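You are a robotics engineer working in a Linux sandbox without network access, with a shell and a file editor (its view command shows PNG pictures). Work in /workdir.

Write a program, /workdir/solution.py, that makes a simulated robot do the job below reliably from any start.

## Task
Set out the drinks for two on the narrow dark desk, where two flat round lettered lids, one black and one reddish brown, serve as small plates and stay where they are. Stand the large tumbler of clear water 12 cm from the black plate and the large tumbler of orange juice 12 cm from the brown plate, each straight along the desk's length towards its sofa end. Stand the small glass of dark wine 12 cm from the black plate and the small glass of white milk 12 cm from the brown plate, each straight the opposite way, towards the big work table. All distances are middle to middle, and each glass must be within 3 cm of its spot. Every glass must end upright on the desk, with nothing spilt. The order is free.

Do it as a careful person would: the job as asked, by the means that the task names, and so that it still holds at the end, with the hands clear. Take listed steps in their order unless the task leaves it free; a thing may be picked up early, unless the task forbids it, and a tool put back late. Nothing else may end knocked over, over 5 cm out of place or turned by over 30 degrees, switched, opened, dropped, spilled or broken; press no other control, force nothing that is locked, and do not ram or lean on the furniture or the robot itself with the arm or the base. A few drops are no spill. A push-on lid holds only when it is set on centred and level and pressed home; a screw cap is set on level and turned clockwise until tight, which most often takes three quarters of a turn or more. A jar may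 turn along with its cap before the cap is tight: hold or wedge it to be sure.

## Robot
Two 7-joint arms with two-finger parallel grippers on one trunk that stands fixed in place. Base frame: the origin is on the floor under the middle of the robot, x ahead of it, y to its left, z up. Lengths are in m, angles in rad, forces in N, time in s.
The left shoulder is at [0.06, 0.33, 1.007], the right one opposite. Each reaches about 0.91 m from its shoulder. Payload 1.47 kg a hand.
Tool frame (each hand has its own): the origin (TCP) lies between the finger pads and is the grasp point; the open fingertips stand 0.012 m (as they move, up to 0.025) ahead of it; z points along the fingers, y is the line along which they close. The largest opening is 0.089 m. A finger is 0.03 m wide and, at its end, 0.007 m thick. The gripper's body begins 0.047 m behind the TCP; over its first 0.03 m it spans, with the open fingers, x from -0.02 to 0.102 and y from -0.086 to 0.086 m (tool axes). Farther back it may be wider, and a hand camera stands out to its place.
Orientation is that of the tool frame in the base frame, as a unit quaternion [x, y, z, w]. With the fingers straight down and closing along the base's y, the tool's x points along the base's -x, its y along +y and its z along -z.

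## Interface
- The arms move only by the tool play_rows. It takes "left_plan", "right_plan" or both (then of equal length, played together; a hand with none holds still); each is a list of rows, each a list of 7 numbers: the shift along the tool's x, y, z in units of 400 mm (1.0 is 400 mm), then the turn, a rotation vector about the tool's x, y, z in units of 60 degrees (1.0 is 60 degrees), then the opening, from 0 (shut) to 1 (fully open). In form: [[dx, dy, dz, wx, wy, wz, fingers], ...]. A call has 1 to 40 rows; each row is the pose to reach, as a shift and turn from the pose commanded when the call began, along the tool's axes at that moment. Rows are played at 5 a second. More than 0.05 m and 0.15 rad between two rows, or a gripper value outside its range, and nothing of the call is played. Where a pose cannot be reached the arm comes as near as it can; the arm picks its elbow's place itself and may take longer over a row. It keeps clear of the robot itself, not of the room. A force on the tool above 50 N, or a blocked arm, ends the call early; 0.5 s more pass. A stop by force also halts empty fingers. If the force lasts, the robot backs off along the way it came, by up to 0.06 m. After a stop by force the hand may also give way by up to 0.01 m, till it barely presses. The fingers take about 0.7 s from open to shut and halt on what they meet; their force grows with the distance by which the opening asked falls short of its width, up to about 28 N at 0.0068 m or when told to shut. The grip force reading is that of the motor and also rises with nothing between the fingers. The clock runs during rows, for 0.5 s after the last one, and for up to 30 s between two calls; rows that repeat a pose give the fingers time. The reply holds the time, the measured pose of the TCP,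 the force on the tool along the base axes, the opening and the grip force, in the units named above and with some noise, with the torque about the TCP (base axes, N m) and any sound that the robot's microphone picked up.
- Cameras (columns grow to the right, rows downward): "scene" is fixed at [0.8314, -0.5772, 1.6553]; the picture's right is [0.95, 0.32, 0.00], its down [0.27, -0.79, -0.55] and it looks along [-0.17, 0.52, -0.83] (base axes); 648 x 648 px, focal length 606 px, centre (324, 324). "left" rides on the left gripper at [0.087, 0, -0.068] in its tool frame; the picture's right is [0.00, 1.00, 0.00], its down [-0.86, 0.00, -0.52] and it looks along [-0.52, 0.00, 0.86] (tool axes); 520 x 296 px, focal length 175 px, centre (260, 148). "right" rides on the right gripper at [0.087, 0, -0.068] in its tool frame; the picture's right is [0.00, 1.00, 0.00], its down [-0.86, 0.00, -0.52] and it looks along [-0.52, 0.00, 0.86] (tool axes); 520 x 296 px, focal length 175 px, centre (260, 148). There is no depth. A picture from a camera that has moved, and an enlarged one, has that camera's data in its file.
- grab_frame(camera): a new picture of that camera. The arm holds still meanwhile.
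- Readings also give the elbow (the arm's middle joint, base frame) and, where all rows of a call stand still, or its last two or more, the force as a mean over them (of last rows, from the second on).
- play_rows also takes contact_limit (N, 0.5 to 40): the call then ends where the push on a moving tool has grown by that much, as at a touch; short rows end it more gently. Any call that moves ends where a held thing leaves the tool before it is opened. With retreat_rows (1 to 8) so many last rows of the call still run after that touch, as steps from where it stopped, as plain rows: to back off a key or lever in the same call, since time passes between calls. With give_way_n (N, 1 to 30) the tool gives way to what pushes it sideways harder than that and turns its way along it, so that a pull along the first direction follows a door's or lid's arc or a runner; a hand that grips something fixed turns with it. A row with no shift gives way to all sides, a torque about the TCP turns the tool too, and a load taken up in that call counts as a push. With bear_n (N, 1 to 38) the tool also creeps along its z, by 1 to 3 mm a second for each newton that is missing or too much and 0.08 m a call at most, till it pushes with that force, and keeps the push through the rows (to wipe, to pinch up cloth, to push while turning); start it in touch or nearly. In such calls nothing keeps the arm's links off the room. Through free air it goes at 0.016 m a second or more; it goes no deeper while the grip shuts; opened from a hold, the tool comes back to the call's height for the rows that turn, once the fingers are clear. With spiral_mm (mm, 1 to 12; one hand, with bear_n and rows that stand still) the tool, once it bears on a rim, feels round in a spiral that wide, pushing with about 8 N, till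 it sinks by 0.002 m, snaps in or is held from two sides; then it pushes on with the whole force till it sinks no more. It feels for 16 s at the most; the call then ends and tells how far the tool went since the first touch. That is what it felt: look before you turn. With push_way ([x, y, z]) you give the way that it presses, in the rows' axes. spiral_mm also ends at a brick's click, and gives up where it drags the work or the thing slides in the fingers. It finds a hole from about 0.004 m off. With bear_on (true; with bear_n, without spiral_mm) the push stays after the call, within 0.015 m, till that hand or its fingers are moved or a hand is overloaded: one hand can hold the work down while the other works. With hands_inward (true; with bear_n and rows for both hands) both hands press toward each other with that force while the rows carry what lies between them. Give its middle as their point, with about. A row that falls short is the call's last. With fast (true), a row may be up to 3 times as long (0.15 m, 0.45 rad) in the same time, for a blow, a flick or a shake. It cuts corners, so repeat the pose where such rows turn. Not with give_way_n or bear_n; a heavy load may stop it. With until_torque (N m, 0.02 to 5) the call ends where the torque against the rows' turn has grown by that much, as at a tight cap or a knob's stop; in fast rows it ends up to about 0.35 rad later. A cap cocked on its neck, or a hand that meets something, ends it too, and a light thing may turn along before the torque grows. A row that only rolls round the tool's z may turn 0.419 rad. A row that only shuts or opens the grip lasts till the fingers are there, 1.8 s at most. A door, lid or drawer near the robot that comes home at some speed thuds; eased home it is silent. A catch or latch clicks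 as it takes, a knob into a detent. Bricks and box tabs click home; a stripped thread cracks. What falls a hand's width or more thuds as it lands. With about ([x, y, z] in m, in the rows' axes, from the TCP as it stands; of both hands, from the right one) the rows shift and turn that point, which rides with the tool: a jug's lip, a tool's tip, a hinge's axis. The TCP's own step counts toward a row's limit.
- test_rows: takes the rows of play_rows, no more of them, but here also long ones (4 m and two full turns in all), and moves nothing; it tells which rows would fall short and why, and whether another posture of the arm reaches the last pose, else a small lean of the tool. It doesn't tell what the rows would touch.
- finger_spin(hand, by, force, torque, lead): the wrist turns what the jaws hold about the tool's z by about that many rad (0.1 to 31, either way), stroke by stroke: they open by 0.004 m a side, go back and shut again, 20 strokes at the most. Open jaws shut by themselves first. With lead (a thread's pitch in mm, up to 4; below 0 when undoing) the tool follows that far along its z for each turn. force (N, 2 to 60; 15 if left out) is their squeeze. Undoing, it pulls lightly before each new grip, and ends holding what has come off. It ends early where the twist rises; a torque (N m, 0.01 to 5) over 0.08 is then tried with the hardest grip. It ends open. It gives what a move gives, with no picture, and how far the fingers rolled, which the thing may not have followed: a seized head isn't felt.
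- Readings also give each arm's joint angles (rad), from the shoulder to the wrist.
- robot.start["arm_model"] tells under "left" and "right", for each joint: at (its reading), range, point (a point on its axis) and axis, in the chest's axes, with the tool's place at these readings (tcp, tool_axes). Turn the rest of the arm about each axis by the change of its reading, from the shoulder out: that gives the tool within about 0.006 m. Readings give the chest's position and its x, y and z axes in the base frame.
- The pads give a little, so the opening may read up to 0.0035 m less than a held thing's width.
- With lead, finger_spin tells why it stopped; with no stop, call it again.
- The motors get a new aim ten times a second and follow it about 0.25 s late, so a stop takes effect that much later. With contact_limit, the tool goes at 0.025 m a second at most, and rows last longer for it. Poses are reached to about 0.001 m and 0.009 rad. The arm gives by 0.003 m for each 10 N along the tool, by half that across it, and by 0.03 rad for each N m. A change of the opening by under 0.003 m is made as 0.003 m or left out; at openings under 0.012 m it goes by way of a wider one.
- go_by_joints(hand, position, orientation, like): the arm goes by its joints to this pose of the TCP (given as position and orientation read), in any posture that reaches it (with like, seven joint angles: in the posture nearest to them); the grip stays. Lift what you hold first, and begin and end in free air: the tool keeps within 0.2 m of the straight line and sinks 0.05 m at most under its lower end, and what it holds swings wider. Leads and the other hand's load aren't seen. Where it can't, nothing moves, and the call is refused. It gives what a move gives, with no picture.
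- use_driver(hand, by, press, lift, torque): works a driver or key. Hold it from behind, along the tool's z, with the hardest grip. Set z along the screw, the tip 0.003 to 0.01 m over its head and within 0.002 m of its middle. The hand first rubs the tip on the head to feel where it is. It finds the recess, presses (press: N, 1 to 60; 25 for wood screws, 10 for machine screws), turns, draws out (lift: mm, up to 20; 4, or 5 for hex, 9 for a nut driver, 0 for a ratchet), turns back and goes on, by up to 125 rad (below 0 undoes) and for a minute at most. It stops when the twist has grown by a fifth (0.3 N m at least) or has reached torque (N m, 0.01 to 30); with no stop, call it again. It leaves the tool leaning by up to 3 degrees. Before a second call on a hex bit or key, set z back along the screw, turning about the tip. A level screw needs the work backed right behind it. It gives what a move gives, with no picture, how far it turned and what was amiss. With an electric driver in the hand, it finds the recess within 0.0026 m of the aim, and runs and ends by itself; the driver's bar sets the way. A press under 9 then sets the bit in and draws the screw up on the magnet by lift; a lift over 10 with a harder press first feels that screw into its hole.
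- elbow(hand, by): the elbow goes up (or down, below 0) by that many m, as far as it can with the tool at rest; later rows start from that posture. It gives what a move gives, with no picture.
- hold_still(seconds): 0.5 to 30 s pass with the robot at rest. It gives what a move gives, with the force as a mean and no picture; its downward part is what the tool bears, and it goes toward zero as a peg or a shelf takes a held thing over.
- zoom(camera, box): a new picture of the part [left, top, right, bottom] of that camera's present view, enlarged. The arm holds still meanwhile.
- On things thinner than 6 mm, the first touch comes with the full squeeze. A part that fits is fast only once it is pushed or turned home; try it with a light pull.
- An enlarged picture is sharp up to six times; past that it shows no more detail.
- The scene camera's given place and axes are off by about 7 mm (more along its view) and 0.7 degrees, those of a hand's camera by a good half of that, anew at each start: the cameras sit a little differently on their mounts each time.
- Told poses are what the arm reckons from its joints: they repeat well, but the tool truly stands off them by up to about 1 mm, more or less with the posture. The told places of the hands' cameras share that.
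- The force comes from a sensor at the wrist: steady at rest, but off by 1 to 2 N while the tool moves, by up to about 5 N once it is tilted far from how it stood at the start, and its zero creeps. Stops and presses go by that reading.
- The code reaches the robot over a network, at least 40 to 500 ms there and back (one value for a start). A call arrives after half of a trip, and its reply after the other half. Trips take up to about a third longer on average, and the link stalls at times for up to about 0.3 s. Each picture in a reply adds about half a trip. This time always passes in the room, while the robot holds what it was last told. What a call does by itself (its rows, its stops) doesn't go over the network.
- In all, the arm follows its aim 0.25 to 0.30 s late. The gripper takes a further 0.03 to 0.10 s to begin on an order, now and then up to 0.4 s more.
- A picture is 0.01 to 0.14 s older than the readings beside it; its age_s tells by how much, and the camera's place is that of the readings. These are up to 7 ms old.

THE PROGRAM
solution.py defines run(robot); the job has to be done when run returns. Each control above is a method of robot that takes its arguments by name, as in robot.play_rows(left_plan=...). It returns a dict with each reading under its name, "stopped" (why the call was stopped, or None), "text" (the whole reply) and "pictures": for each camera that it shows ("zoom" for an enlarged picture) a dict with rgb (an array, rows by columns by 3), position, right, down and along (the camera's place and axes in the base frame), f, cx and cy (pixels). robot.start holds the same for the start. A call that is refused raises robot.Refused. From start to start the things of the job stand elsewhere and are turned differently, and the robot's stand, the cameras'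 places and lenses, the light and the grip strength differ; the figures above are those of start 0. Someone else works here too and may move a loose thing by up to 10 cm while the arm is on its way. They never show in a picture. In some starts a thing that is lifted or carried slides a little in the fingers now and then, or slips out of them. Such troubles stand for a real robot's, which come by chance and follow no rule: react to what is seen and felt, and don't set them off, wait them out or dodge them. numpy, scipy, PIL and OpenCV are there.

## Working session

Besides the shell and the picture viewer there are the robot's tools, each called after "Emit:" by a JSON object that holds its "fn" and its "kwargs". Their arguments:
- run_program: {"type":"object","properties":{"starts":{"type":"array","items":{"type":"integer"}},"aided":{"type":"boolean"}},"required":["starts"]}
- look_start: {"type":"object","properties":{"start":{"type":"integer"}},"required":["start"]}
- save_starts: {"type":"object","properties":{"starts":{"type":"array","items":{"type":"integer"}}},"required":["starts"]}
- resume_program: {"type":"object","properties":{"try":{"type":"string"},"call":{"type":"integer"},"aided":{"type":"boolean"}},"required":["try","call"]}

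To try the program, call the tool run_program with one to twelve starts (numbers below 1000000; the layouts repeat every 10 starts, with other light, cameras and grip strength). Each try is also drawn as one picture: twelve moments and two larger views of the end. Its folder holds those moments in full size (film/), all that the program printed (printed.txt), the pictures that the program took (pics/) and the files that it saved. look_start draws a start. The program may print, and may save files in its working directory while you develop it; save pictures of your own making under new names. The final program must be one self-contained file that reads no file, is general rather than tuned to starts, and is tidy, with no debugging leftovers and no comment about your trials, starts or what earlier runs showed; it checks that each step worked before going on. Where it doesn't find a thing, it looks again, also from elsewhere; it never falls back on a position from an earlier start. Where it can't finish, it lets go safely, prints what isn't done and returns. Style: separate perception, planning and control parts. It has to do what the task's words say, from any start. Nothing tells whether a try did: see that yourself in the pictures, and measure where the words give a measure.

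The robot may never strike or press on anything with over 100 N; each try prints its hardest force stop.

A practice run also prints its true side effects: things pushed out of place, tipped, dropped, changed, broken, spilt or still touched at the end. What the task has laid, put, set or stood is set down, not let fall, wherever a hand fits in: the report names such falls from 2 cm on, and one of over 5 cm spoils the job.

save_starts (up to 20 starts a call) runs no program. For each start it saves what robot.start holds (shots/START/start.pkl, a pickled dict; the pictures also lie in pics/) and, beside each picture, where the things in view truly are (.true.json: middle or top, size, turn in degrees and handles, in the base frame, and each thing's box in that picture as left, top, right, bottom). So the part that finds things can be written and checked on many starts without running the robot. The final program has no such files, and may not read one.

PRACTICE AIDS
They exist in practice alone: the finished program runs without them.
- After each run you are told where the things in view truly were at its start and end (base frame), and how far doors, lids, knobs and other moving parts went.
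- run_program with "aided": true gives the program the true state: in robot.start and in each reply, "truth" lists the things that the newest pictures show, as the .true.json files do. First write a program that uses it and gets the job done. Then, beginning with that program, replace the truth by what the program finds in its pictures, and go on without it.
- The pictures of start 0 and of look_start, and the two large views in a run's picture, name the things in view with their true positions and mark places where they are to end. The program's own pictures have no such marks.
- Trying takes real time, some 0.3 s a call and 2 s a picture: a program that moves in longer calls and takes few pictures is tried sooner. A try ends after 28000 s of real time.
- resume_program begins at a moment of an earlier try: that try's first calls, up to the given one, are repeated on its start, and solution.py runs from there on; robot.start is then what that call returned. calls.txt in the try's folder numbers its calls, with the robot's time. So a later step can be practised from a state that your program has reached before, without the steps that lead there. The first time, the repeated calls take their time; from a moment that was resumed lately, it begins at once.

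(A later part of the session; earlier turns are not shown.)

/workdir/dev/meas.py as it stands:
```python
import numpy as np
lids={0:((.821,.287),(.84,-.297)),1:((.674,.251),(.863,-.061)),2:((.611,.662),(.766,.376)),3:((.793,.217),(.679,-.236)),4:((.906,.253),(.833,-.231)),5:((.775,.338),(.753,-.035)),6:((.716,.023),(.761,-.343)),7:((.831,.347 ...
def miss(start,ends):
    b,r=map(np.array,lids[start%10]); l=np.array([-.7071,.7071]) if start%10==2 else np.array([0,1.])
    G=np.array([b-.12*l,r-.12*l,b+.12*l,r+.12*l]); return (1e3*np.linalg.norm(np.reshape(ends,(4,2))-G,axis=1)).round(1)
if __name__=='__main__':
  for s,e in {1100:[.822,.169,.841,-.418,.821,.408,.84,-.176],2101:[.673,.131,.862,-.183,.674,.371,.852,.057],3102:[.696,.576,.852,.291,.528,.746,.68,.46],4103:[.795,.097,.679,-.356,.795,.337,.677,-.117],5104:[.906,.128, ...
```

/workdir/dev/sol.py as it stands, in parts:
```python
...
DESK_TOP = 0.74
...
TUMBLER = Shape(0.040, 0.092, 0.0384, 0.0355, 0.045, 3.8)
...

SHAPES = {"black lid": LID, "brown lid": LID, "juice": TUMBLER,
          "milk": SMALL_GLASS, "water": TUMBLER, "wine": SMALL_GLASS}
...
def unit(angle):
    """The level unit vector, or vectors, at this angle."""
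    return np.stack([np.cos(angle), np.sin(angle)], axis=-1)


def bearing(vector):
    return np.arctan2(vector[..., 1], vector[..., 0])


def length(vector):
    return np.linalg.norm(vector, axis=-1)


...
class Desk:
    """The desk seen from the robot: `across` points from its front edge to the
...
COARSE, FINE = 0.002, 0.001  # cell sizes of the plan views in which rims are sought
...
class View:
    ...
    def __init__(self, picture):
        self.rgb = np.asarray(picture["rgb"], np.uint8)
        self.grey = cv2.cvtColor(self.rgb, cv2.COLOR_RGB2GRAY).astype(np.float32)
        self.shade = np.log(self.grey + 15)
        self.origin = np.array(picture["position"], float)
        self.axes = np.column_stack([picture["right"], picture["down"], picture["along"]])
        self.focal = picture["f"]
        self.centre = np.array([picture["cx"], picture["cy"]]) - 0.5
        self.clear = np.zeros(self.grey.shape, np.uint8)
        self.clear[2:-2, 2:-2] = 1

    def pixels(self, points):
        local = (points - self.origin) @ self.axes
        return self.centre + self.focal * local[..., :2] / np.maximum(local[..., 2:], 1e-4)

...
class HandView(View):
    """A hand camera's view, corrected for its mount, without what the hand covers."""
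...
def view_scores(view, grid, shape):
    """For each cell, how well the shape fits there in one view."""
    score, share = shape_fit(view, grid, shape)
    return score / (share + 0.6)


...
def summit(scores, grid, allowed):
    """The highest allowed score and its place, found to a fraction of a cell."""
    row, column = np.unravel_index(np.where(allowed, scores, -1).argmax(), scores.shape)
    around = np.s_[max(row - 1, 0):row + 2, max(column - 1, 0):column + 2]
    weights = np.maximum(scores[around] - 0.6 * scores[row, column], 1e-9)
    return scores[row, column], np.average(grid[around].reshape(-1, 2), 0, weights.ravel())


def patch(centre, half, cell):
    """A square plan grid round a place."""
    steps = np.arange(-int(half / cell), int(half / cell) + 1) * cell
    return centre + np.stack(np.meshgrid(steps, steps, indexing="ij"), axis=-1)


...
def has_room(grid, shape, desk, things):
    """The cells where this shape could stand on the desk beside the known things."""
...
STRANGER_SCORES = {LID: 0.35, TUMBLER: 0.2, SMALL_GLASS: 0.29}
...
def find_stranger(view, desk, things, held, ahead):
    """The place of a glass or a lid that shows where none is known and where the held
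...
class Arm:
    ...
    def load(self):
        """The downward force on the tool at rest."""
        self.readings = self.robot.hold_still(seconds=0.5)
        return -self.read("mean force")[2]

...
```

View /workdir/runs/019_start3102/film.png

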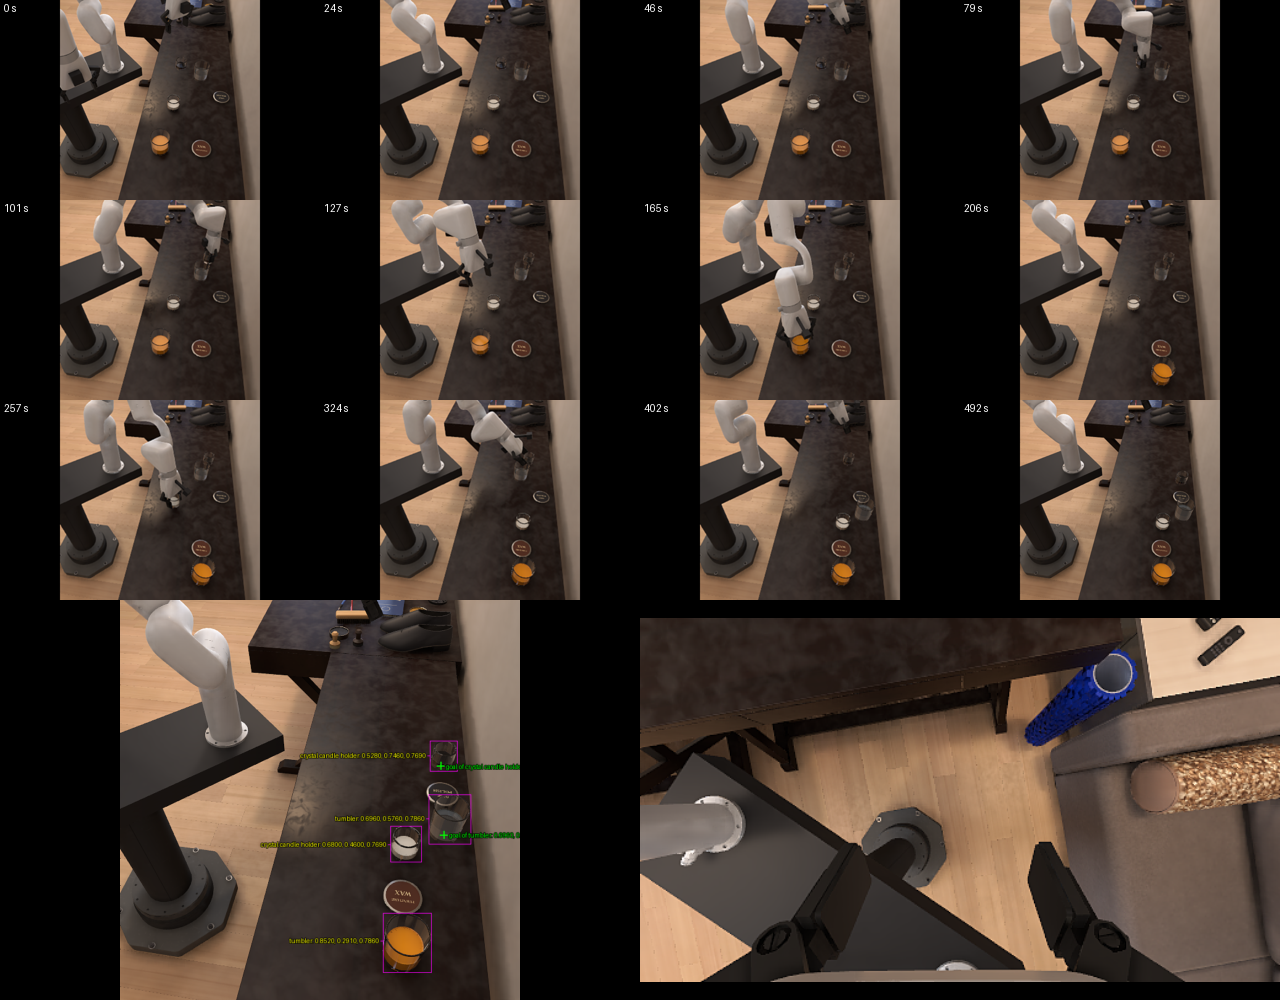

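View /workdir/runs/019_start5104/film.png

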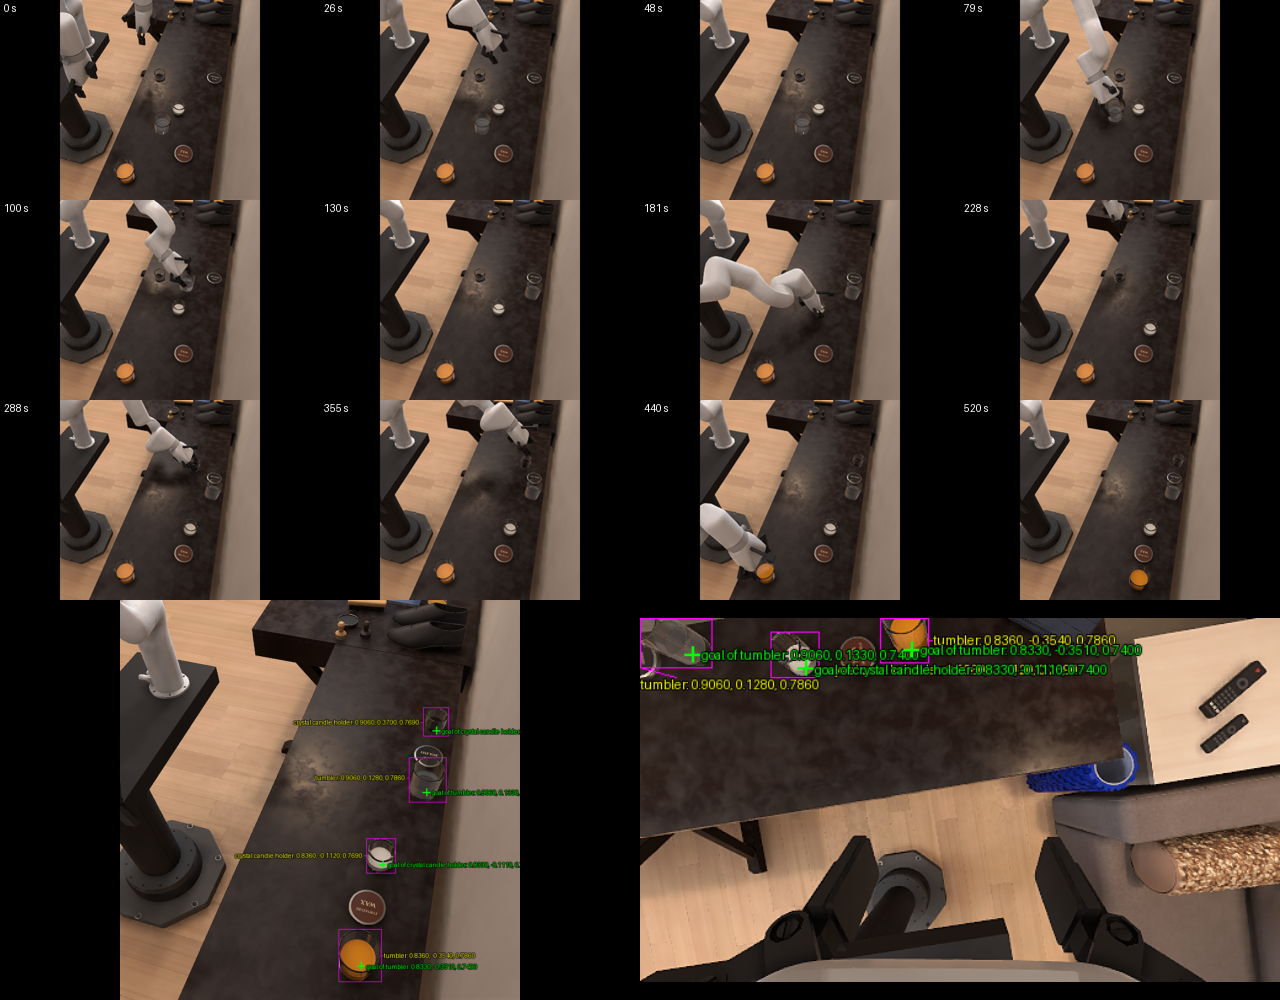

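Emit:
{"fn": "run_program", "kwargs": {"starts": [20310,31421,42532,53643,64754,75865,86976,97087,108198,219209,330312,441424], "aided": false}}

```text
start 20310: the program ran to its end; ended at 378 s after 236 calls; force stops 0; side effects: none; picture: runs/020_start20310/film.png
truly, at the start (base frame, m): tumbler middle [0.637, 0.023, 0.786], turned 69.0 degrees; narrow desk top top [0.73, 0.0, 0.74], turned 180.0 degrees; tumbler middle [0.621, -0.171, 0.786], turned -59.0 degrees; crystal candle holder middle [0.608, 0.278, 0.769], turned -82.0 degrees; crystal candle holder middle [0.821, 0.034, 0.769], turned -177.0 degrees; desk drawer middle [0.676, -0.151, 0.673], slid to 0.0 (shut 0.0, open 0.3)
truly, at the end (base frame, m): tumbler middle [0.82, 0.168, 0.786], turned 85.0 degrees; narrow desk top top [0.73, 0.0, 0.74], turned 180.0 degrees; tumbler middle [0.839, -0.417, 0.786], turned -84.0 degrees; crystal candle holder middle [0.82, 0.408, 0.769], turned -71.0 degrees; crystal candle holder middle [0.841, -0.178, 0.769], turned 167.0 degrees
truly, parts that move: desk drawer slides from 0 (shut) to 300 (open) mm: 0 at the start, 0 to 0 on the way, 0 at the end; speaker power key slides from 0 (shut) to 2 (open) mm: -0 at the start, -0 to -0 on the way, -0 at the end; speaker play key slides from 0 (shut) to 2 (open) mm: -0 at the start, -0 to -0 on the way, -0 at the end; speaker volume down key slides from 0 (shut) to 2 (open) mm: -0 at the start, -0 to -0 on the way, -0 at the end; speaker volume up key slides from 0 (shut) to 2 (open) mm: -0 at the start, -0 to -0 on the way, -0 at the end
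All four drinks stand on their spots.

start 31421: the program ran to its end; ended at 361 s after 217 calls; force stops 0; side effects: none; picture: runs/020_start31421/film.png
truly, at the start (base frame, m): tumbler middle [0.634, 0.118, 0.786], turned 135.0 degrees; narrow desk top top [0.73, 0.05, 0.74], turned 180.0 degrees; tumbler middle [0.662, -0.364, 0.786], turned 28.0 degrees; crystal candle holder middle [0.856, 0.326, 0.769], turned -169.0 degrees; crystal candle holder middle [0.642, -0.035, 0.769], turned -99.0 degrees; polish tin lid middle [0.674, 0.251, 0.744], turned 180.0 degrees; desk drawer middle [0.676, -0.101, 0.673], slid to 0.0 (shut 0.0, open 0.3)
truly, at the end (base frame, m): tumbler middle [0.672, 0.13, 0.786], turned 137.0 degrees; narrow desk top top [0.73, 0.05, 0.74], turned 180.0 degrees; tumbler middle [0.862, -0.181, 0.786], turned 41.0 degrees; crystal candle holder middle [0.673, 0.37, 0.769], turned -165.0 degrees; crystal candle holder middle [0.851, 0.06, 0.769], turned -98.0 degrees
truly, parts that move: desk drawer slides from 0 (shut) to 300 (open) mm: 0 at the start, 0 to 0 on the way, 0 at the end; speaker power key slides from 0 (shut) to 2 (open) mm: -0 at the start, -0 to -0 on the way, -0 at the end; speaker play key slides from 0 (shut) to 2 (open) mm: -0 at the start, -0 to -0 on the way, -0 at the end; speaker volume down key slides from 0 (shut) to 2 (open) mm: -0 at the start, -0 to -0 on the way, -0 at the end; speaker volume up key slides from 0 (shut) to 2 (open) mm: -0 at the start, -0 to -0 on the way, -0 at the end
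All four drinks stand on their spots.

start 42532: the program ran to its end; ended at 545 s after 306 calls; force stops 0; side effects: none; picture: runs/020_start42532/film.png
truly, at the start (base frame, m): tumbler middle [0.435, 0.68, 0.786], turned -45.0 degrees; narrow desk top top [0.516, 0.516, 0.74], turned -135.0 degrees; tumbler middle [0.66, 0.238, 0.786], turned -93.0 degrees; crystal candle holder middle [0.305, 0.647, 0.769], turned -164.0 degrees; crystal candle holder middle [0.513, 0.425, 0.769], turned -25.0 degrees; polish tin lid middle [0.611, 0.662, 0.744], turned -135.0 degrees
truly, at the end (base frame, m): tumbler middle [0.698, 0.58, 0.786], turned -66.0 degrees; narrow desk top top [0.516, 0.516, 0.74], turned -135.0 degrees; tumbler middle [0.853, 0.292, 0.786], turned -81.0 degrees; crystal candle holder middle [0.525, 0.748, 0.769], turned -174.0 degrees; crystal candle holder middle [0.681, 0.46, 0.769], turned -23.0 degrees
truly, parts that move: desk drawer slides from 0 (shut) to 300 (open) mm: 0 at the start, 0 to 0 on the way, 0 at the end
Looking again after trouble with the wine: the hand does not bear its weight
All four drinks stand on their spots.

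start 53643: the program ran to its end; ended at 339 s after 213 calls; force stops 0; side effects: none; picture: runs/020_start53643/film.png
truly, at the start (base frame, m): tumbler middle [0.807, -0.086, 0.786], turned 12.0 degrees; narrow desk top top [0.78, 0.0, 0.74], turned 180.0 degrees; tumbler middle [0.76, -0.355, 0.786], turned -64.0 degrees; crystal candle holder middle [0.673, 0.236, 0.769], turned -164.0 degrees; crystal candle holder middle [0.841, -0.194, 0.769], turned 172.0 degrees; wax tin lid middle [0.679, -0.236, 0.744], turned 180.0 degrees
truly, at the end (base frame, m): tumbler middle [0.792, 0.097, 0.786], turned 24.0 degrees; narrow desk top top [0.78, 0.0, 0.74], turned 180.0 degrees; tumbler middle [0.681, -0.356, 0.786], turned -64.0 degrees; crystal candle holder middle [0.793, 0.338, 0.769], turned -154.0 degrees; crystal candle holder middle [0.678, -0.118, 0.769], turned -178.0 degrees
truly, parts that move: desk drawer slides from 0 (shut) to 300 (open) mm: 0 at the start, 0 to 0 on the way, 0 at the end; speaker power key slides from 0 (shut) to 2 (open) mm: -0 at the start, -0 to -0 on the way, -0 at the end; speaker play key slides from 0 (shut) to 2 (open) mm: -0 at the start, -0 to -0 on the way, -0 at the end; speaker volume down key slides from 0 (shut) to 2 (open) mm: -0 at the start, -0 to -0 on the way, -0 at the end; speaker volume up key slides from 0 (shut) to 2 (open) mm: -0 at the start, -0 to -0 on the way, -0 at the end
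All four drinks stand on their spots.

start 64754: the program ran to its end; ended at 406 s after 272 calls; force stops 0; side effects: none; picture: runs/020_start64754/film.png
truly, at the start (base frame, m): tumbler middle [0.708, -0.137, 0.786], turned -24.0 degrees; narrow desk top top [0.73, 0.0, 0.74], turned 180.0 degrees; tumbler middle [0.625, -0.387, 0.786], turned 21.0 degrees; crystal candle holder middle [0.612, 0.159, 0.769], turned 42.0 degrees; crystal candle holder middle [0.76, -0.017, 0.769], turned -3.0 degrees
truly, at the end (base frame, m): tumbler middle [0.909, 0.131, 0.786], turned -1.0 degrees; narrow desk top top [0.73, 0.0, 0.74], turned 180.0 degrees; tumbler middle [0.833, -0.352, 0.786], turned 25.0 degrees; crystal candle holder middle [0.907, 0.371, 0.769], turned 60.0 degrees; crystal candle holder middle [0.832, -0.112, 0.769], turned -11.0 degrees
truly, parts that move: desk drawer slides from 0 (shut) to 300 (open) mm: 0 at the start, 0 to 0 on the way, 0 at the end; speaker power key slides from 0 (shut) to 2 (open) mm: -0 at the start, -0 to -0 on the way, -0 at the end; speaker play key slides from 0 (shut) to 2 (open) mm: -0 at the start, -0 to -0 on the way, -0 at the end; speaker volume down key slides from 0 (shut) to 2 (open) mm: -0 at the start, -0 to -0 on the way, -0 at the end
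Looking again after trouble with the wine: something may have been moved into its way
All four drinks stand on their spots.

start 75865: the program ran to its end; ended at 440 s after 267 calls; force stops 0; side effects: none; picture: runs/020_start75865/film.png
truly, at the start (base frame, m): tumbler middle [0.564, 0.032, 0.786], turned -19.0 degrees; narrow desk top top [0.73, 0.05, 0.74], turned -180.0 degrees; tumbler middle [0.645, -0.199, 0.786], turned -111.0 degrees; crystal candle holder middle [0.618, 0.276, 0.769], turned 137.0 degrees; crystal candle holder middle [0.579, -0.314, 0.769], turned 66.0 degrees; polish tin lid middle [0.775, 0.338, 0.744], turned -180.0 degrees; desk drawer middle [0.676, -0.1, 0.673], slid to 0.0 (shut 0.0, open 0.3); wax tin lid middle [0.753, -0.035, 0.744], turned -180.0 degrees
truly, at the end (base frame, m): tumbler middle [0.775, 0.218, 0.786], turned 4.0 degrees; narrow desk top top [0.73, 0.05, 0.74], turned -180.0 degrees; tumbler middle [0.754, -0.155, 0.786], turned -110.0 degrees; crystal candle holder middle [0.776, 0.459, 0.769], turned 155.0 degrees; crystal candle holder middle [0.754, 0.085, 0.769], turned 94.0 degrees
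truly, parts that move: desk drawer slides from 0 (shut) to 300 (open) mm: 0 at the start, 0 to 0 on the way, 0 at the end; speaker power key slides from 0 (shut) to 2 (open) mm: -0 at the start, -0 to -0 on the way, -0 at the end; speaker play key slides from 0 (shut) to 2 (open) mm: -0 at the start, -0 to -0 on the way, -0 at the end; speaker volume down key slides from 0 (shut) to 2 (open) mm: -0 at the start, -0 to -0 on the way, -0 at the end; speaker volume up key slides from 0 (shut) to 2 (open) mm: -0 at the start, -0 to -0 on the way, -0 at the end
Looking again after trouble with the water: the hand does not bear its weight
All four drinks stand on their spots.

start 86976: the program ran to its end; ended at 330 s after 205 calls; force stops 0; side effects: none; picture: runs/020_start86976/film.png
truly, at the start (base frame, m): tumbler middle [0.713, -0.139, 0.786], turned 16.0 degrees; narrow desk top top [0.73, -0.05, 0.74], turned 180.0 degrees; tumbler middle [0.612, -0.42, 0.786], turned 171.0 degrees; crystal candle holder middle [0.574, 0.147, 0.769], turned 91.0 degrees; crystal candle holder middle [0.709, -0.246, 0.769], turned -165.0 degrees; wax tin lid middle [0.761, -0.343, 0.744], turned 180.0 degrees; polish tin lid middle [0.716, 0.023, 0.744], turned 180.0 degrees; desk drawer middle [0.676, -0.201, 0.673], slid to 0.0 (shut 0.0, open 0.3)
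truly, at the end (base frame, m): tumbler middle [0.713, -0.098, 0.786], turned -5.0 degrees; narrow desk top top [0.73, -0.05, 0.74], turned 180.0 degrees; tumbler middle [0.762, -0.465, 0.786], turned 169.0 degrees; crystal candle holder middle [0.716, 0.144, 0.769], turned 95.0 degrees; crystal candle holder middle [0.763, -0.223, 0.769], turned -140.0 degrees
truly, parts that move: desk drawer slides from 0 (shut) to 300 (open) mm: 0 at the start, 0 to 0 on the way, 0 at the end; speaker power key slides from 0 (shut) to 2 (open) mm: -0 at the start, -0 to -0 on the way, -0 at the end; speaker play key slides from 0 (shut) to 2 (open) mm: -0 at the start, -0 to -0 on the way, -0 at the end
All four drinks stand on their spots.

start 97087: the program ran to its end; ended at 364 s after 222 calls; force stops 0; side effects: none; picture: runs/020_start97087/film.png
truly, at the start (base frame, m): tumbler middle [0.814, 0.195, 0.786], turned 29.0 degrees; narrow desk top top [0.73, 0.05, 0.74], turned 180.0 degrees; tumbler middle [0.636, -0.101, 0.786], turned 12.0 degrees; crystal candle holder middle [0.619, 0.35, 0.769], turned 104.0 degrees; crystal candle holder middle [0.558, 0.079, 0.769], turned 74.0 degrees; desk drawer middle [0.676, -0.101, 0.673], slid to 0.0 (shut 0.0, open 0.3); wax tin lid middle [0.772, -0.224, 0.744], turned 180.0 degrees
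truly, at the end (base frame, m): tumbler middle [0.83, 0.227, 0.786], turned 31.0 degrees; narrow desk top top [0.73, 0.05, 0.74], turned 180.0 degrees; tumbler middle [0.776, -0.344, 0.786], turned -11.0 degrees; crystal candle holder middle [0.83, 0.468, 0.769], turned 113.0 degrees; crystal candle holder middle [0.776, -0.104, 0.769], turned 52.0 degrees
truly, parts that move: desk drawer slides from 0 (shut) to 300 (open) mm: 0 at the start, 0 to 0 on the way, 0 at the end; speaker power key slides from 0 (shut) to 2 (open) mm: -0 at the start, -0 to -0 on the way, -0 at the end; speaker play key slides from 0 (shut) to 2 (open) mm: -0 at the start, -0 to -0 on the way, -0 at the end; speaker volume down key slides from 0 (shut) to 2 (open) mm: -0 at the start, -0 to -0 on the way, -0 at the end; speaker volume up key slides from 0 (shut) to 2 (open) mm: -0 at the start, -0 to -0 on the way, -0 at the end
All four drinks stand on their spots.

start 108198: the program ran to its end; ended at 361 s after 222 calls; force stops 0; side effects: none; picture: runs/020_start108198/film.png
truly, at the start (base frame, m): tumbler middle [0.731, -0.093, 0.786], turned -47.0 degrees; narrow desk top top [0.73, -0.05, 0.74], turned 180.0 degrees; tumbler middle [0.638, -0.432, 0.786], turned 70.0 degrees; crystal candle holder middle [0.618, 0.19, 0.769], turned -35.0 degrees; crystal candle holder middle [0.644, -0.25, 0.769], turned -135.0 degrees
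truly, at the end (base frame, m): tumbler middle [0.878, 0.133, 0.786], turned -30.0 degrees; narrow desk top top [0.73, -0.05, 0.74], turned 180.0 degrees; tumbler middle [0.747, -0.419, 0.786], turned 72.0 degrees; crystal candle holder middle [0.876, 0.37, 0.769], turned -20.0 degrees; crystal candle holder middle [0.745, -0.179, 0.769], turned -131.0 degrees
truly, parts that move: desk drawer slides from 0 (shut) to 300 (open) mm: 0 at the start, 0 to 0 on the way, 0 at the end; speaker power key slides from 0 (shut) to 2 (open) mm: -0 at the start, -0 to -0 on the way, -0 at the end; speaker play key slides from 0 (shut) to 2 (open) mm: -0 at the start, -0 to -0 on the way, -0 at the end
All four drinks stand on their spots.

start 219209: the program ran to its end; ended at 410 s after 220 calls; force stops 0; side effects: none; picture: runs/020_start219209/film.png
truly, at the start (base frame, m): tumbler middle [0.614, 0.178, 0.786], turned 178.0 degrees; narrow desk top top [0.73, 0.05, 0.74], turned -180.0 degrees; tumbler middle [0.638, -0.215, 0.786], turned 7.0 degrees; crystal candle holder middle [0.712, 0.368, 0.769], turned -47.0 degrees; crystal candle holder middle [0.553, -0.045, 0.769], turned -145.0 degrees; desk drawer middle [0.676, -0.1, 0.673], slid to 0.0 (shut 0.0, open 0.3); wax tin lid middle [0.781, -0.1, 0.744], turned -180.0 degrees
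truly, at the end (base frame, m): tumbler middle [0.871, 0.081, 0.786], turned 176.0 degrees; narrow desk top top [0.73, 0.05, 0.74], turned -180.0 degrees; tumbler middle [0.781, -0.222, 0.786], turned 5.0 degrees; crystal candle holder middle [0.869, 0.321, 0.769], turned -51.0 degrees; crystal candle holder middle [0.779, 0.017, 0.769], turned -149.0 degrees
truly, parts that move: desk drawer slides from 0 (shut) to 300 (open) mm: 0 at the start, 0 to 0 on the way, 0 at the end; speaker power key slides from 0 (shut) to 2 (open) mm: -0 at the start, -0 to -0 on the way, -0 at the end; speaker play key slides from 0 (shut) to 2 (open) mm: -0 at the start, -0 to -0 on the way, -0 at the end; speaker volume down key slides from 0 (shut) to 2 (open) mm: -0 at the start, -0 to -0 on the way, -0 at the end; speaker volume up key slides from 0 (shut) to 2 (open) mm: -0 at the start, -0 to -0 on the way, -0 at the end
All four drinks stand on their spots.

start 330312: the program ran to its end; ended at 400 s after 269 calls; force stops 0; side effects: none; picture: runs/020_start330312/film.png
truly, at the start (base frame, m): tumbler middle [0.435, 0.68, 0.786], turned -45.0 degrees; narrow desk top top [0.516, 0.516, 0.74], turned -135.0 degrees; tumbler middle [0.66, 0.238, 0.786], turned -93.0 degrees; crystal candle holder middle [0.305, 0.647, 0.769], turned -164.0 degrees; crystal candle holder middle [0.513, 0.425, 0.769], turned -25.0 degrees; polish tin lid middle [0.611, 0.662, 0.744], turned -135.0 degrees
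truly, at the end (base frame, m): tumbler middle [0.699, 0.575, 0.786], turned -67.0 degrees; narrow desk top top [0.516, 0.516, 0.74], turned -135.0 degrees; tumbler middle [0.852, 0.29, 0.786], turned -87.0 degrees; crystal candle holder middle [0.529, 0.746, 0.769], turned -175.0 degrees; crystal candle holder middle [0.683, 0.459, 0.769], turned -24.0 degrees
truly, parts that move: desk drawer slides from 0 (shut) to 300 (open) mm: 0 at the start, 0 to 0 on the way, 0 at the end
All four drinks stand on their spots.

start 441424: the program ran to its end; ended at 409 s after 280 calls; force stops 0; side effects: none; picture: runs/020_start441424/film.png
truly, at the start (base frame, m): tumbler middle [0.708, -0.137, 0.786], turned -24.0 degrees; narrow desk top top [0.73, 0.0, 0.74], turned 180.0 degrees; tumbler middle [0.625, -0.387, 0.786], turned 21.0 degrees; crystal candle holder middle [0.612, 0.159, 0.769], turned 42.0 degrees; crystal candle holder middle [0.76, -0.017, 0.769], turned -3.0 degrees
truly, at the end (base frame, m): tumbler middle [0.904, 0.133, 0.786], turned -5.0 degrees; narrow desk top top [0.73, 0.0, 0.74], turned 180.0 degrees; tumbler middle [0.833, -0.352, 0.786], turned 24.0 degrees; crystal candle holder middle [0.906, 0.372, 0.769], turned 60.0 degrees; crystal candle holder middle [0.836, -0.112, 0.769], turned -11.0 degrees
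truly, parts that move: desk drawer slides from 0 (shut) to 300 (open) mm: 0 at the start, 0 to 0 on the way, 0 at the end; speaker power key slides from 0 (shut) to 2 (open) mm: -0 at the start, -0 to -0 on the way, -0 at the end; speaker play key slides from 0 (shut) to 2 (open) mm: -0 at the start, -0 to -0 on the way, -0 at the end; speaker volume down key slides from 0 (shut) to 2 (open) mm: -0 at the start, -0 to -0 on the way, -0 at the end
Looking again after trouble with the wine: something may have been moved into its way
All four drinks stand on their spots.
```

```bash
cd /workdir && python - <<'E'
import sys; sys.path.insert(0,'dev')
from meas import miss
for s,e in {20310:[.82,.168,.839,-.417,.82,.408,.841,-.178],31421:[.672,.13,.862,-.181,.673,.37,.851,.06],42532:[.698,.58,.853,.292,.525,.748,.681,.46],53643:[.792,.097,.681,-.356,.793,.338,.678,-.118],64754:[.909,.131,.833,-.352,.907,.371,.832,-.112],75865:[.775,.218,.754,-.155,.776,.459,.754,.085],86976:[.713,-.098,.762,-.465,.716,.144,.763,-.223],97087:[.83,.227,.776,-.344,.83,.468,.776,-.104],108198:[.878,.133,.747,-.419,.876,.37,.745,-.179],219209:[.871,.081,.781,-.222,.869,.321,.779,.017],330312:[.699,.575,.852,.29,.529,.746,.683,.459],441424:[.904,.133,.833,-.352,.906,.372,.836,-.112]}.items(): print(s,miss(s,e))
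E
ls runs/020_start64754/pics | head -5; ls runs/020_start64754/pics | wc -l; sed -n 1,4p runs/020_start64754/calls.txt | cut -c1-200; awk '{print}' runs/020_start64754/calls.txt | cut -c1-70 | sed -n 120,175p
```

```text
20310 [1.4 1.  1.4 1.4]
31421 [ 2.2  1.   1.4 12. ]
42532 [3.6 2.3 1.6 0.9]
53643 [1.  2.  1.  2.2]
64754 [3.6 1.  2.2 1.4]
75865 [0.  1.  1.4 1. ]
86976 [3.2 2.2 1.  2. ]
97087 [1.  4.  1.4 4. ]
108198 [4.  5.4 2.2 3.6]
219209 [1.4 2.  1.4 3.6]
330312 [3.8 1.6 3.  2.6]
441424 [2.  1.  1.  3.2]
000_left.json
000_left.png
000_right.json
000_right.png
000_scene.json
164
1 5.3 s go_by_joints
2 5.4 s zoom
3 9.6 s go_by_joints
4 14.2 s go_by_joints
120 172.1 s play_rows
121 172.9 s play_rows
122 174.0 s hold_still
123 175.8 s play_rows
124 178.7 s play_rows
125 181.9 s play_rows
126 184.5 s play_rows
127 184.6 s grab_frame
128 186.2 s play_rows
129 186.3 s grab_frame
130 189.0 s play_rows
131 189.1 s grab_frame
132 191.6 s play_rows
133 191.7 s grab_frame
134 193.6 s play_rows
135 195.2 s play_rows
136 195.3 s grab_frame
137 196.8 s play_rows
138 196.9 s grab_frame
139 199.6 s play_rows
140 199.7 s grab_frame
141 202.0 s play_rows
142 202.1 s grab_frame
143 204.6 s play_rows
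144 214.8 s play_rows
145 214.9 s test_rows
146 215.0 s grab_frame
147 216.3 s play_rows
148 219.9 s play_rows
149 220.0 s grab_frame
150 221.2 s hold_still
151 223.0 s play_rows
152 224.5 s play_rows
153 225.6 s hold_still
154 225.7 s grab_frame
155 225.9 s test_rows
156 227.9 s play_rows
157 229.1 s hold_still
158 229.1 s grab_frame
159 229.3 s test_rows
160 231.4 s play_rows
161 232.5 s hold_still
162 232.6 s grab_frame
163 232.7 s test_rows
164 234.8 s play_rows
165 235.9 s hold_still
166 237.0 s hold_still
167 240.9 s play_rows
168 241.9 s play_rows
169 243.0 s hold_still
170 245.5 s play_rows
171 247.8 s play_rows
172 251.6 s play_rows
173 253.9 s play_rows
174 254.0 s grab_frame
175 256.4 s play_rows
```

```bash
cd /workdir && python - <<'E'
import glob,numpy as np
from PIL import Image
ims=[]
for r in ('runs/019_start5104','runs/020_start64754','runs/020_start441424'):
    C=[l.split() for l in open(r+'/calls.txt')]
    pics=sorted(glob.glob(r+'/pics/*.png')); pics=[p for p in pics if not p.split('/')[-1].startswith('000')]
    k=0
    for i,c in enumerate(C):
        if c[3] in('grab_frame','zoom'):
            if c[3]=='grab_frame' and C[i-1][3]=='hold_still' and C[i+1][3]=='hold_still':
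                print(r,c,pics[k],len(pics)); ims.append(np.array(Image.open(pics[k]).convert('RGB').resize((780,444))))
            k+=1
    print(k)
Image.fromarray(np.vstack(ims)).save('dev/a.png')
E
```

```text
runs/019_start5104 ['157', '294.6', 's', 'grab_frame'] runs/019_start5104/pics/190_left.png 79
79
runs/020_start64754 ['118', '167.3', 's', 'grab_frame'] runs/020_start64754/pics/140_left.png 79
79
runs/020_start441424 ['169', '236.4', 's', 'grab_frame'] runs/020_start441424/pics/198_left.png 79
79
```

View /workdir/dev/a.png

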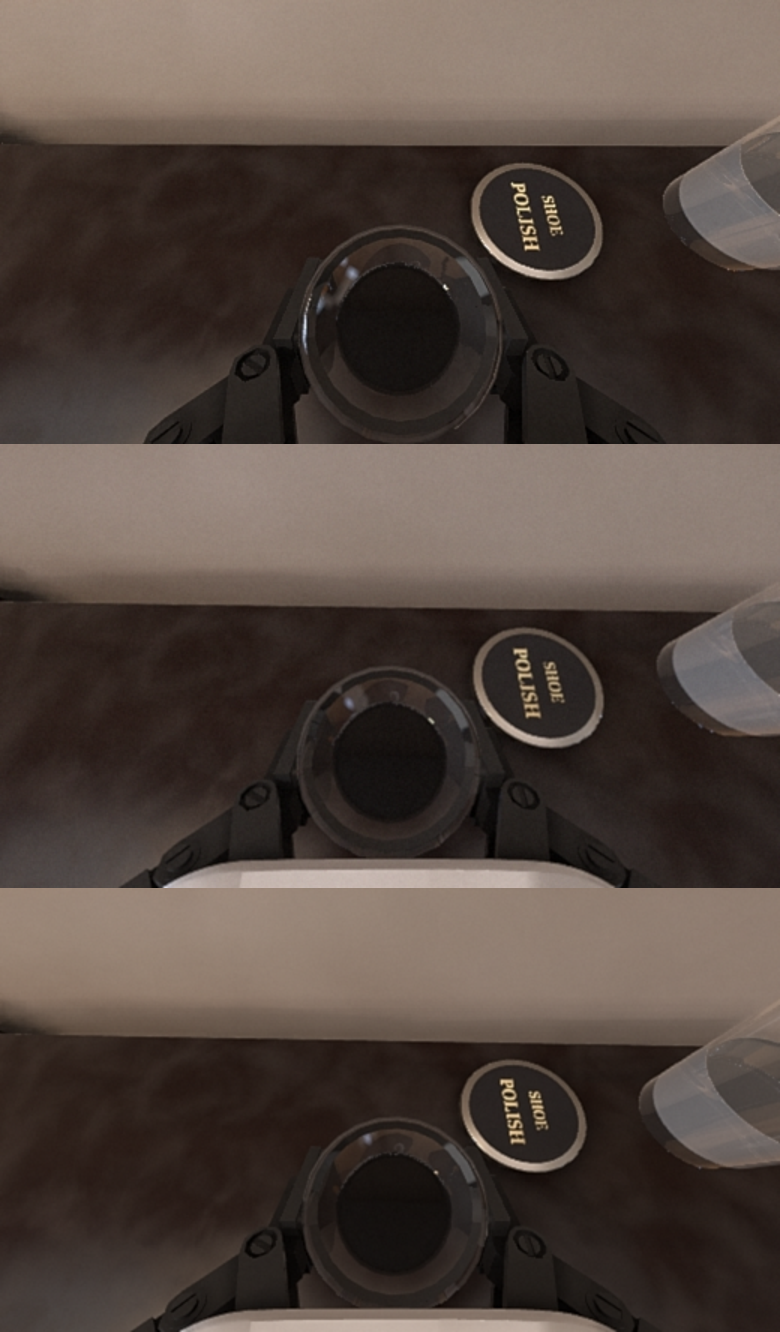

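```bash
cd /workdir && cat runs/019_start5104/pics/190_left.json | head -c 600; echo; cat dev/s3.py; cat > dev/v2.py <<'E'
import sys,json; sys.path.insert(0,'dev')
from sol import *
from PIL import Image
ims=[]
for f,milk,juice in (('runs/019_start5104/pics/190_left',(.836,-.112),(.625,-.387)),('runs/020_start64754/pics/140_left',(.76,-.017),(.625,-.387)),('runs/020_start441424/pics/198_left',(.836,-.112),(.625,-.387))):
    J=json.load(open(f+'.json')); J['rgb']=np.array(Image.open(f+'.png').convert('RGB'))
    A=np.column_stack([J['right'],J['down'],J['along']]); M=np.column_stack([[0,1,0],[-.857,0,-.515],[-.515,0,.857]])
    R=A@M.T; p=np.array(J['position'])-R@[.087,0,-.068]
    things={'water':np.array([.906,.13]),'black lid':np.array([.906,.253]),'brown lid':np.array([.833,-.231]),'milk':np.array(milk),'juice':np.array(juice),'wine':p[:2]}
    desk=Desk(0.,.505); v=HandView(J,p,R,.061,np.zeros(6)); ahead=p[:2]+.07*unit(bearing(np.array([.906,.373])-p[:2]))
    r=find_stranger(v,desk,things,'wine',ahead); g=patch(ahead,.16,COARSE); im=v.rgb.copy(); im[v.clear==0]//=2
    for sh,least in STRANGER_SCORES.items():
        near=length(g-ahead)<.031+sh.radius+.03
        s,pl=summit(view_scores(v,g,sh),g,near&has_room(g,sh,desk,things)); print(f[-18:],p.round(3),sh.height,round(s,2),least,pl.round(3),r)
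        if s>least-.04:
            for rr,h in ((sh.rim,sh.height),(sh.face,sh.level)):
                for q in v.pixels(np.c_[pl+rr*unit(np.linspace(0,6.28,60)),np.full(60,DESK_TOP+h)]): cv2.circle(im,tuple(q.astype(int)),1,(0,255,0) if sh is TUMBLER else (255,0,0),-1)
    ims.append(im)
Image.fromarray(np.vstack(ims)).save('dev/a.png')
E
python dev/v2.py
```

```text
{"position": [0.8338, 0.3437, 0.9023], "right": [0.0138, -0.9999, 0.0035], "down": [-0.9135, -0.014, -0.4066], "along": [0.4066, 0.0024, -0.9136], "f": 174.6, "cx": 260.0, "cy": 148.0, "age_s": 0.034}
import sys; sys.path.insert(0,'dev')
from data import *
import sol
rec=[]; _s=sol.summit
def s2(*a):
    r=_s(*a); rec.append(r[0]); return r
sol.summit=s2
TH=dict(STRANGER_SCORES)
for k in STRANGER_SCORES: STRANGER_SCORES[k]=9
F=[];T={k:[] for k in TH}
for run in sys.argv[1:]:
    L=load(run)
    for i,e in enumerate(L):
        if e['kind']=='find_desk' and e['result']: desk=Desk(*e['result'])
        if e['kind']=='move' and e['move']: held=e['move'][1]; things=e['things']; path=e['move'][4]
        if e['kind']=='view' and ('check_way' in e['by']):
            v=HandView(*e['args']); hand=v.tool_position[:2]; h=unit(np.arctan2(*v.tool_turn[1::-1,0]))
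            j=length(path[:,:2]-hand).argmin(); ahead=path[min(j+6,len(path)-1),:2]
            rec.clear(); find_stranger(v,desk,things,held,ahead); F.append(list(rec))
            for n,p in things.items():
                d=p-hand
                if n!=held and .075<length(d)<.18 and d@h>-.03:
                    rec.clear(); find_stranger(HandView(*e['args']),desk,{m:q for m,q in things.items() if m!=n},held,hand+.08*d/length(d))
                    T[SHAPES[n]].append((rec[list(TH).index(SHAPES[n])],any(r>t for r,t in zip(rec,TH.values()))))
F=np.array(F); print(len(F),'false pct',np.percentile(F,[50,90,98,100],axis=0).round(2).T,'alarms',(F>list(TH.values())).sum(0))
for k in T: t=np.array(T[k]); print(k.height,len(t),np.percentile(t[:,0],[10,25,50,75]).round(2),'detected',t[:,1].mean().round(2))
5104/pics/190_left [0.84  0.343 0.792] 0.008 0.19 0.35 [0.929 0.466] [0.85749961 0.4217664 ]
5104/pics/190_left [0.84  0.343 0.792] 0.092 0.2 0.2 [0.857 0.422] [0.85749961 0.4217664 ]
5104/pics/190_left [0.84  0.343 0.792] 0.058 0.19 0.29 [0.852 0.436] [0.85749961 0.4217664 ]
4754/pics/140_left [0.854 0.346 0.792] 0.008 0.22 0.35 [0.928 0.342] [0.87017234 0.41859032]
4754/pics/140_left [0.854 0.346 0.792] 0.092 0.2 0.2 [0.87  0.419] [0.87017234 0.41859032]
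4754/pics/140_left [0.854 0.346 0.792] 0.058 0.17 0.29 [0.904 0.326] [0.87017234 0.41859032]
1424/pics/198_left [0.84  0.338 0.792] 0.008 0.2 0.35 [0.924 0.463] [0.86012888 0.41494629]
1424/pics/198_left [0.84  0.338 0.792] 0.092 0.22 0.2 [0.86  0.415] [0.86012888 0.41494629]
1424/pics/198_left [0.84  0.338 0.792] 0.058 0.2 0.29 [0.894 0.321] [0.86012888 0.41494629]
```

View /workdir/dev/a.png

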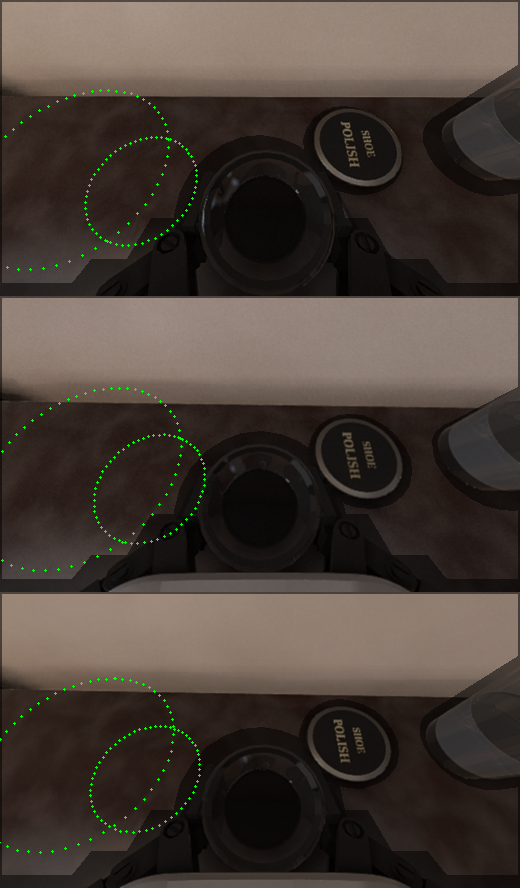

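```bash
cd /workdir && cmp solution.py runs/020_start441424/solution.py && cmp solution.py runs/019_start1100/solution.py && echo same && grep -nE "open\(|pickle|truth|print\(|TODO|start [0-9]" solution.py; cat runs/0{19,20}_*/printed.txt | sort | uniq -c
```

```text
same
806:                print(f"Looking again after trouble with the {move.name}: {trouble}")
839:        print(f"The {arm.side} camera is used as given: its mount could not be measured.")
959:        print(f"Not done: {', '.join(job.todo) or 'the last check'} ({trouble}).")
961:        print("All four drinks stand on their spots.")
     22 All four drinks stand on their spots.
      1 Looking again after trouble with the juice: the hand does not bear its weight
      2 Looking again after trouble with the water: the hand does not bear its weight
      3 Looking again after trouble with the wine: something may have been moved into its way
      1 Looking again after trouble with the wine: the hand does not bear its weight
```

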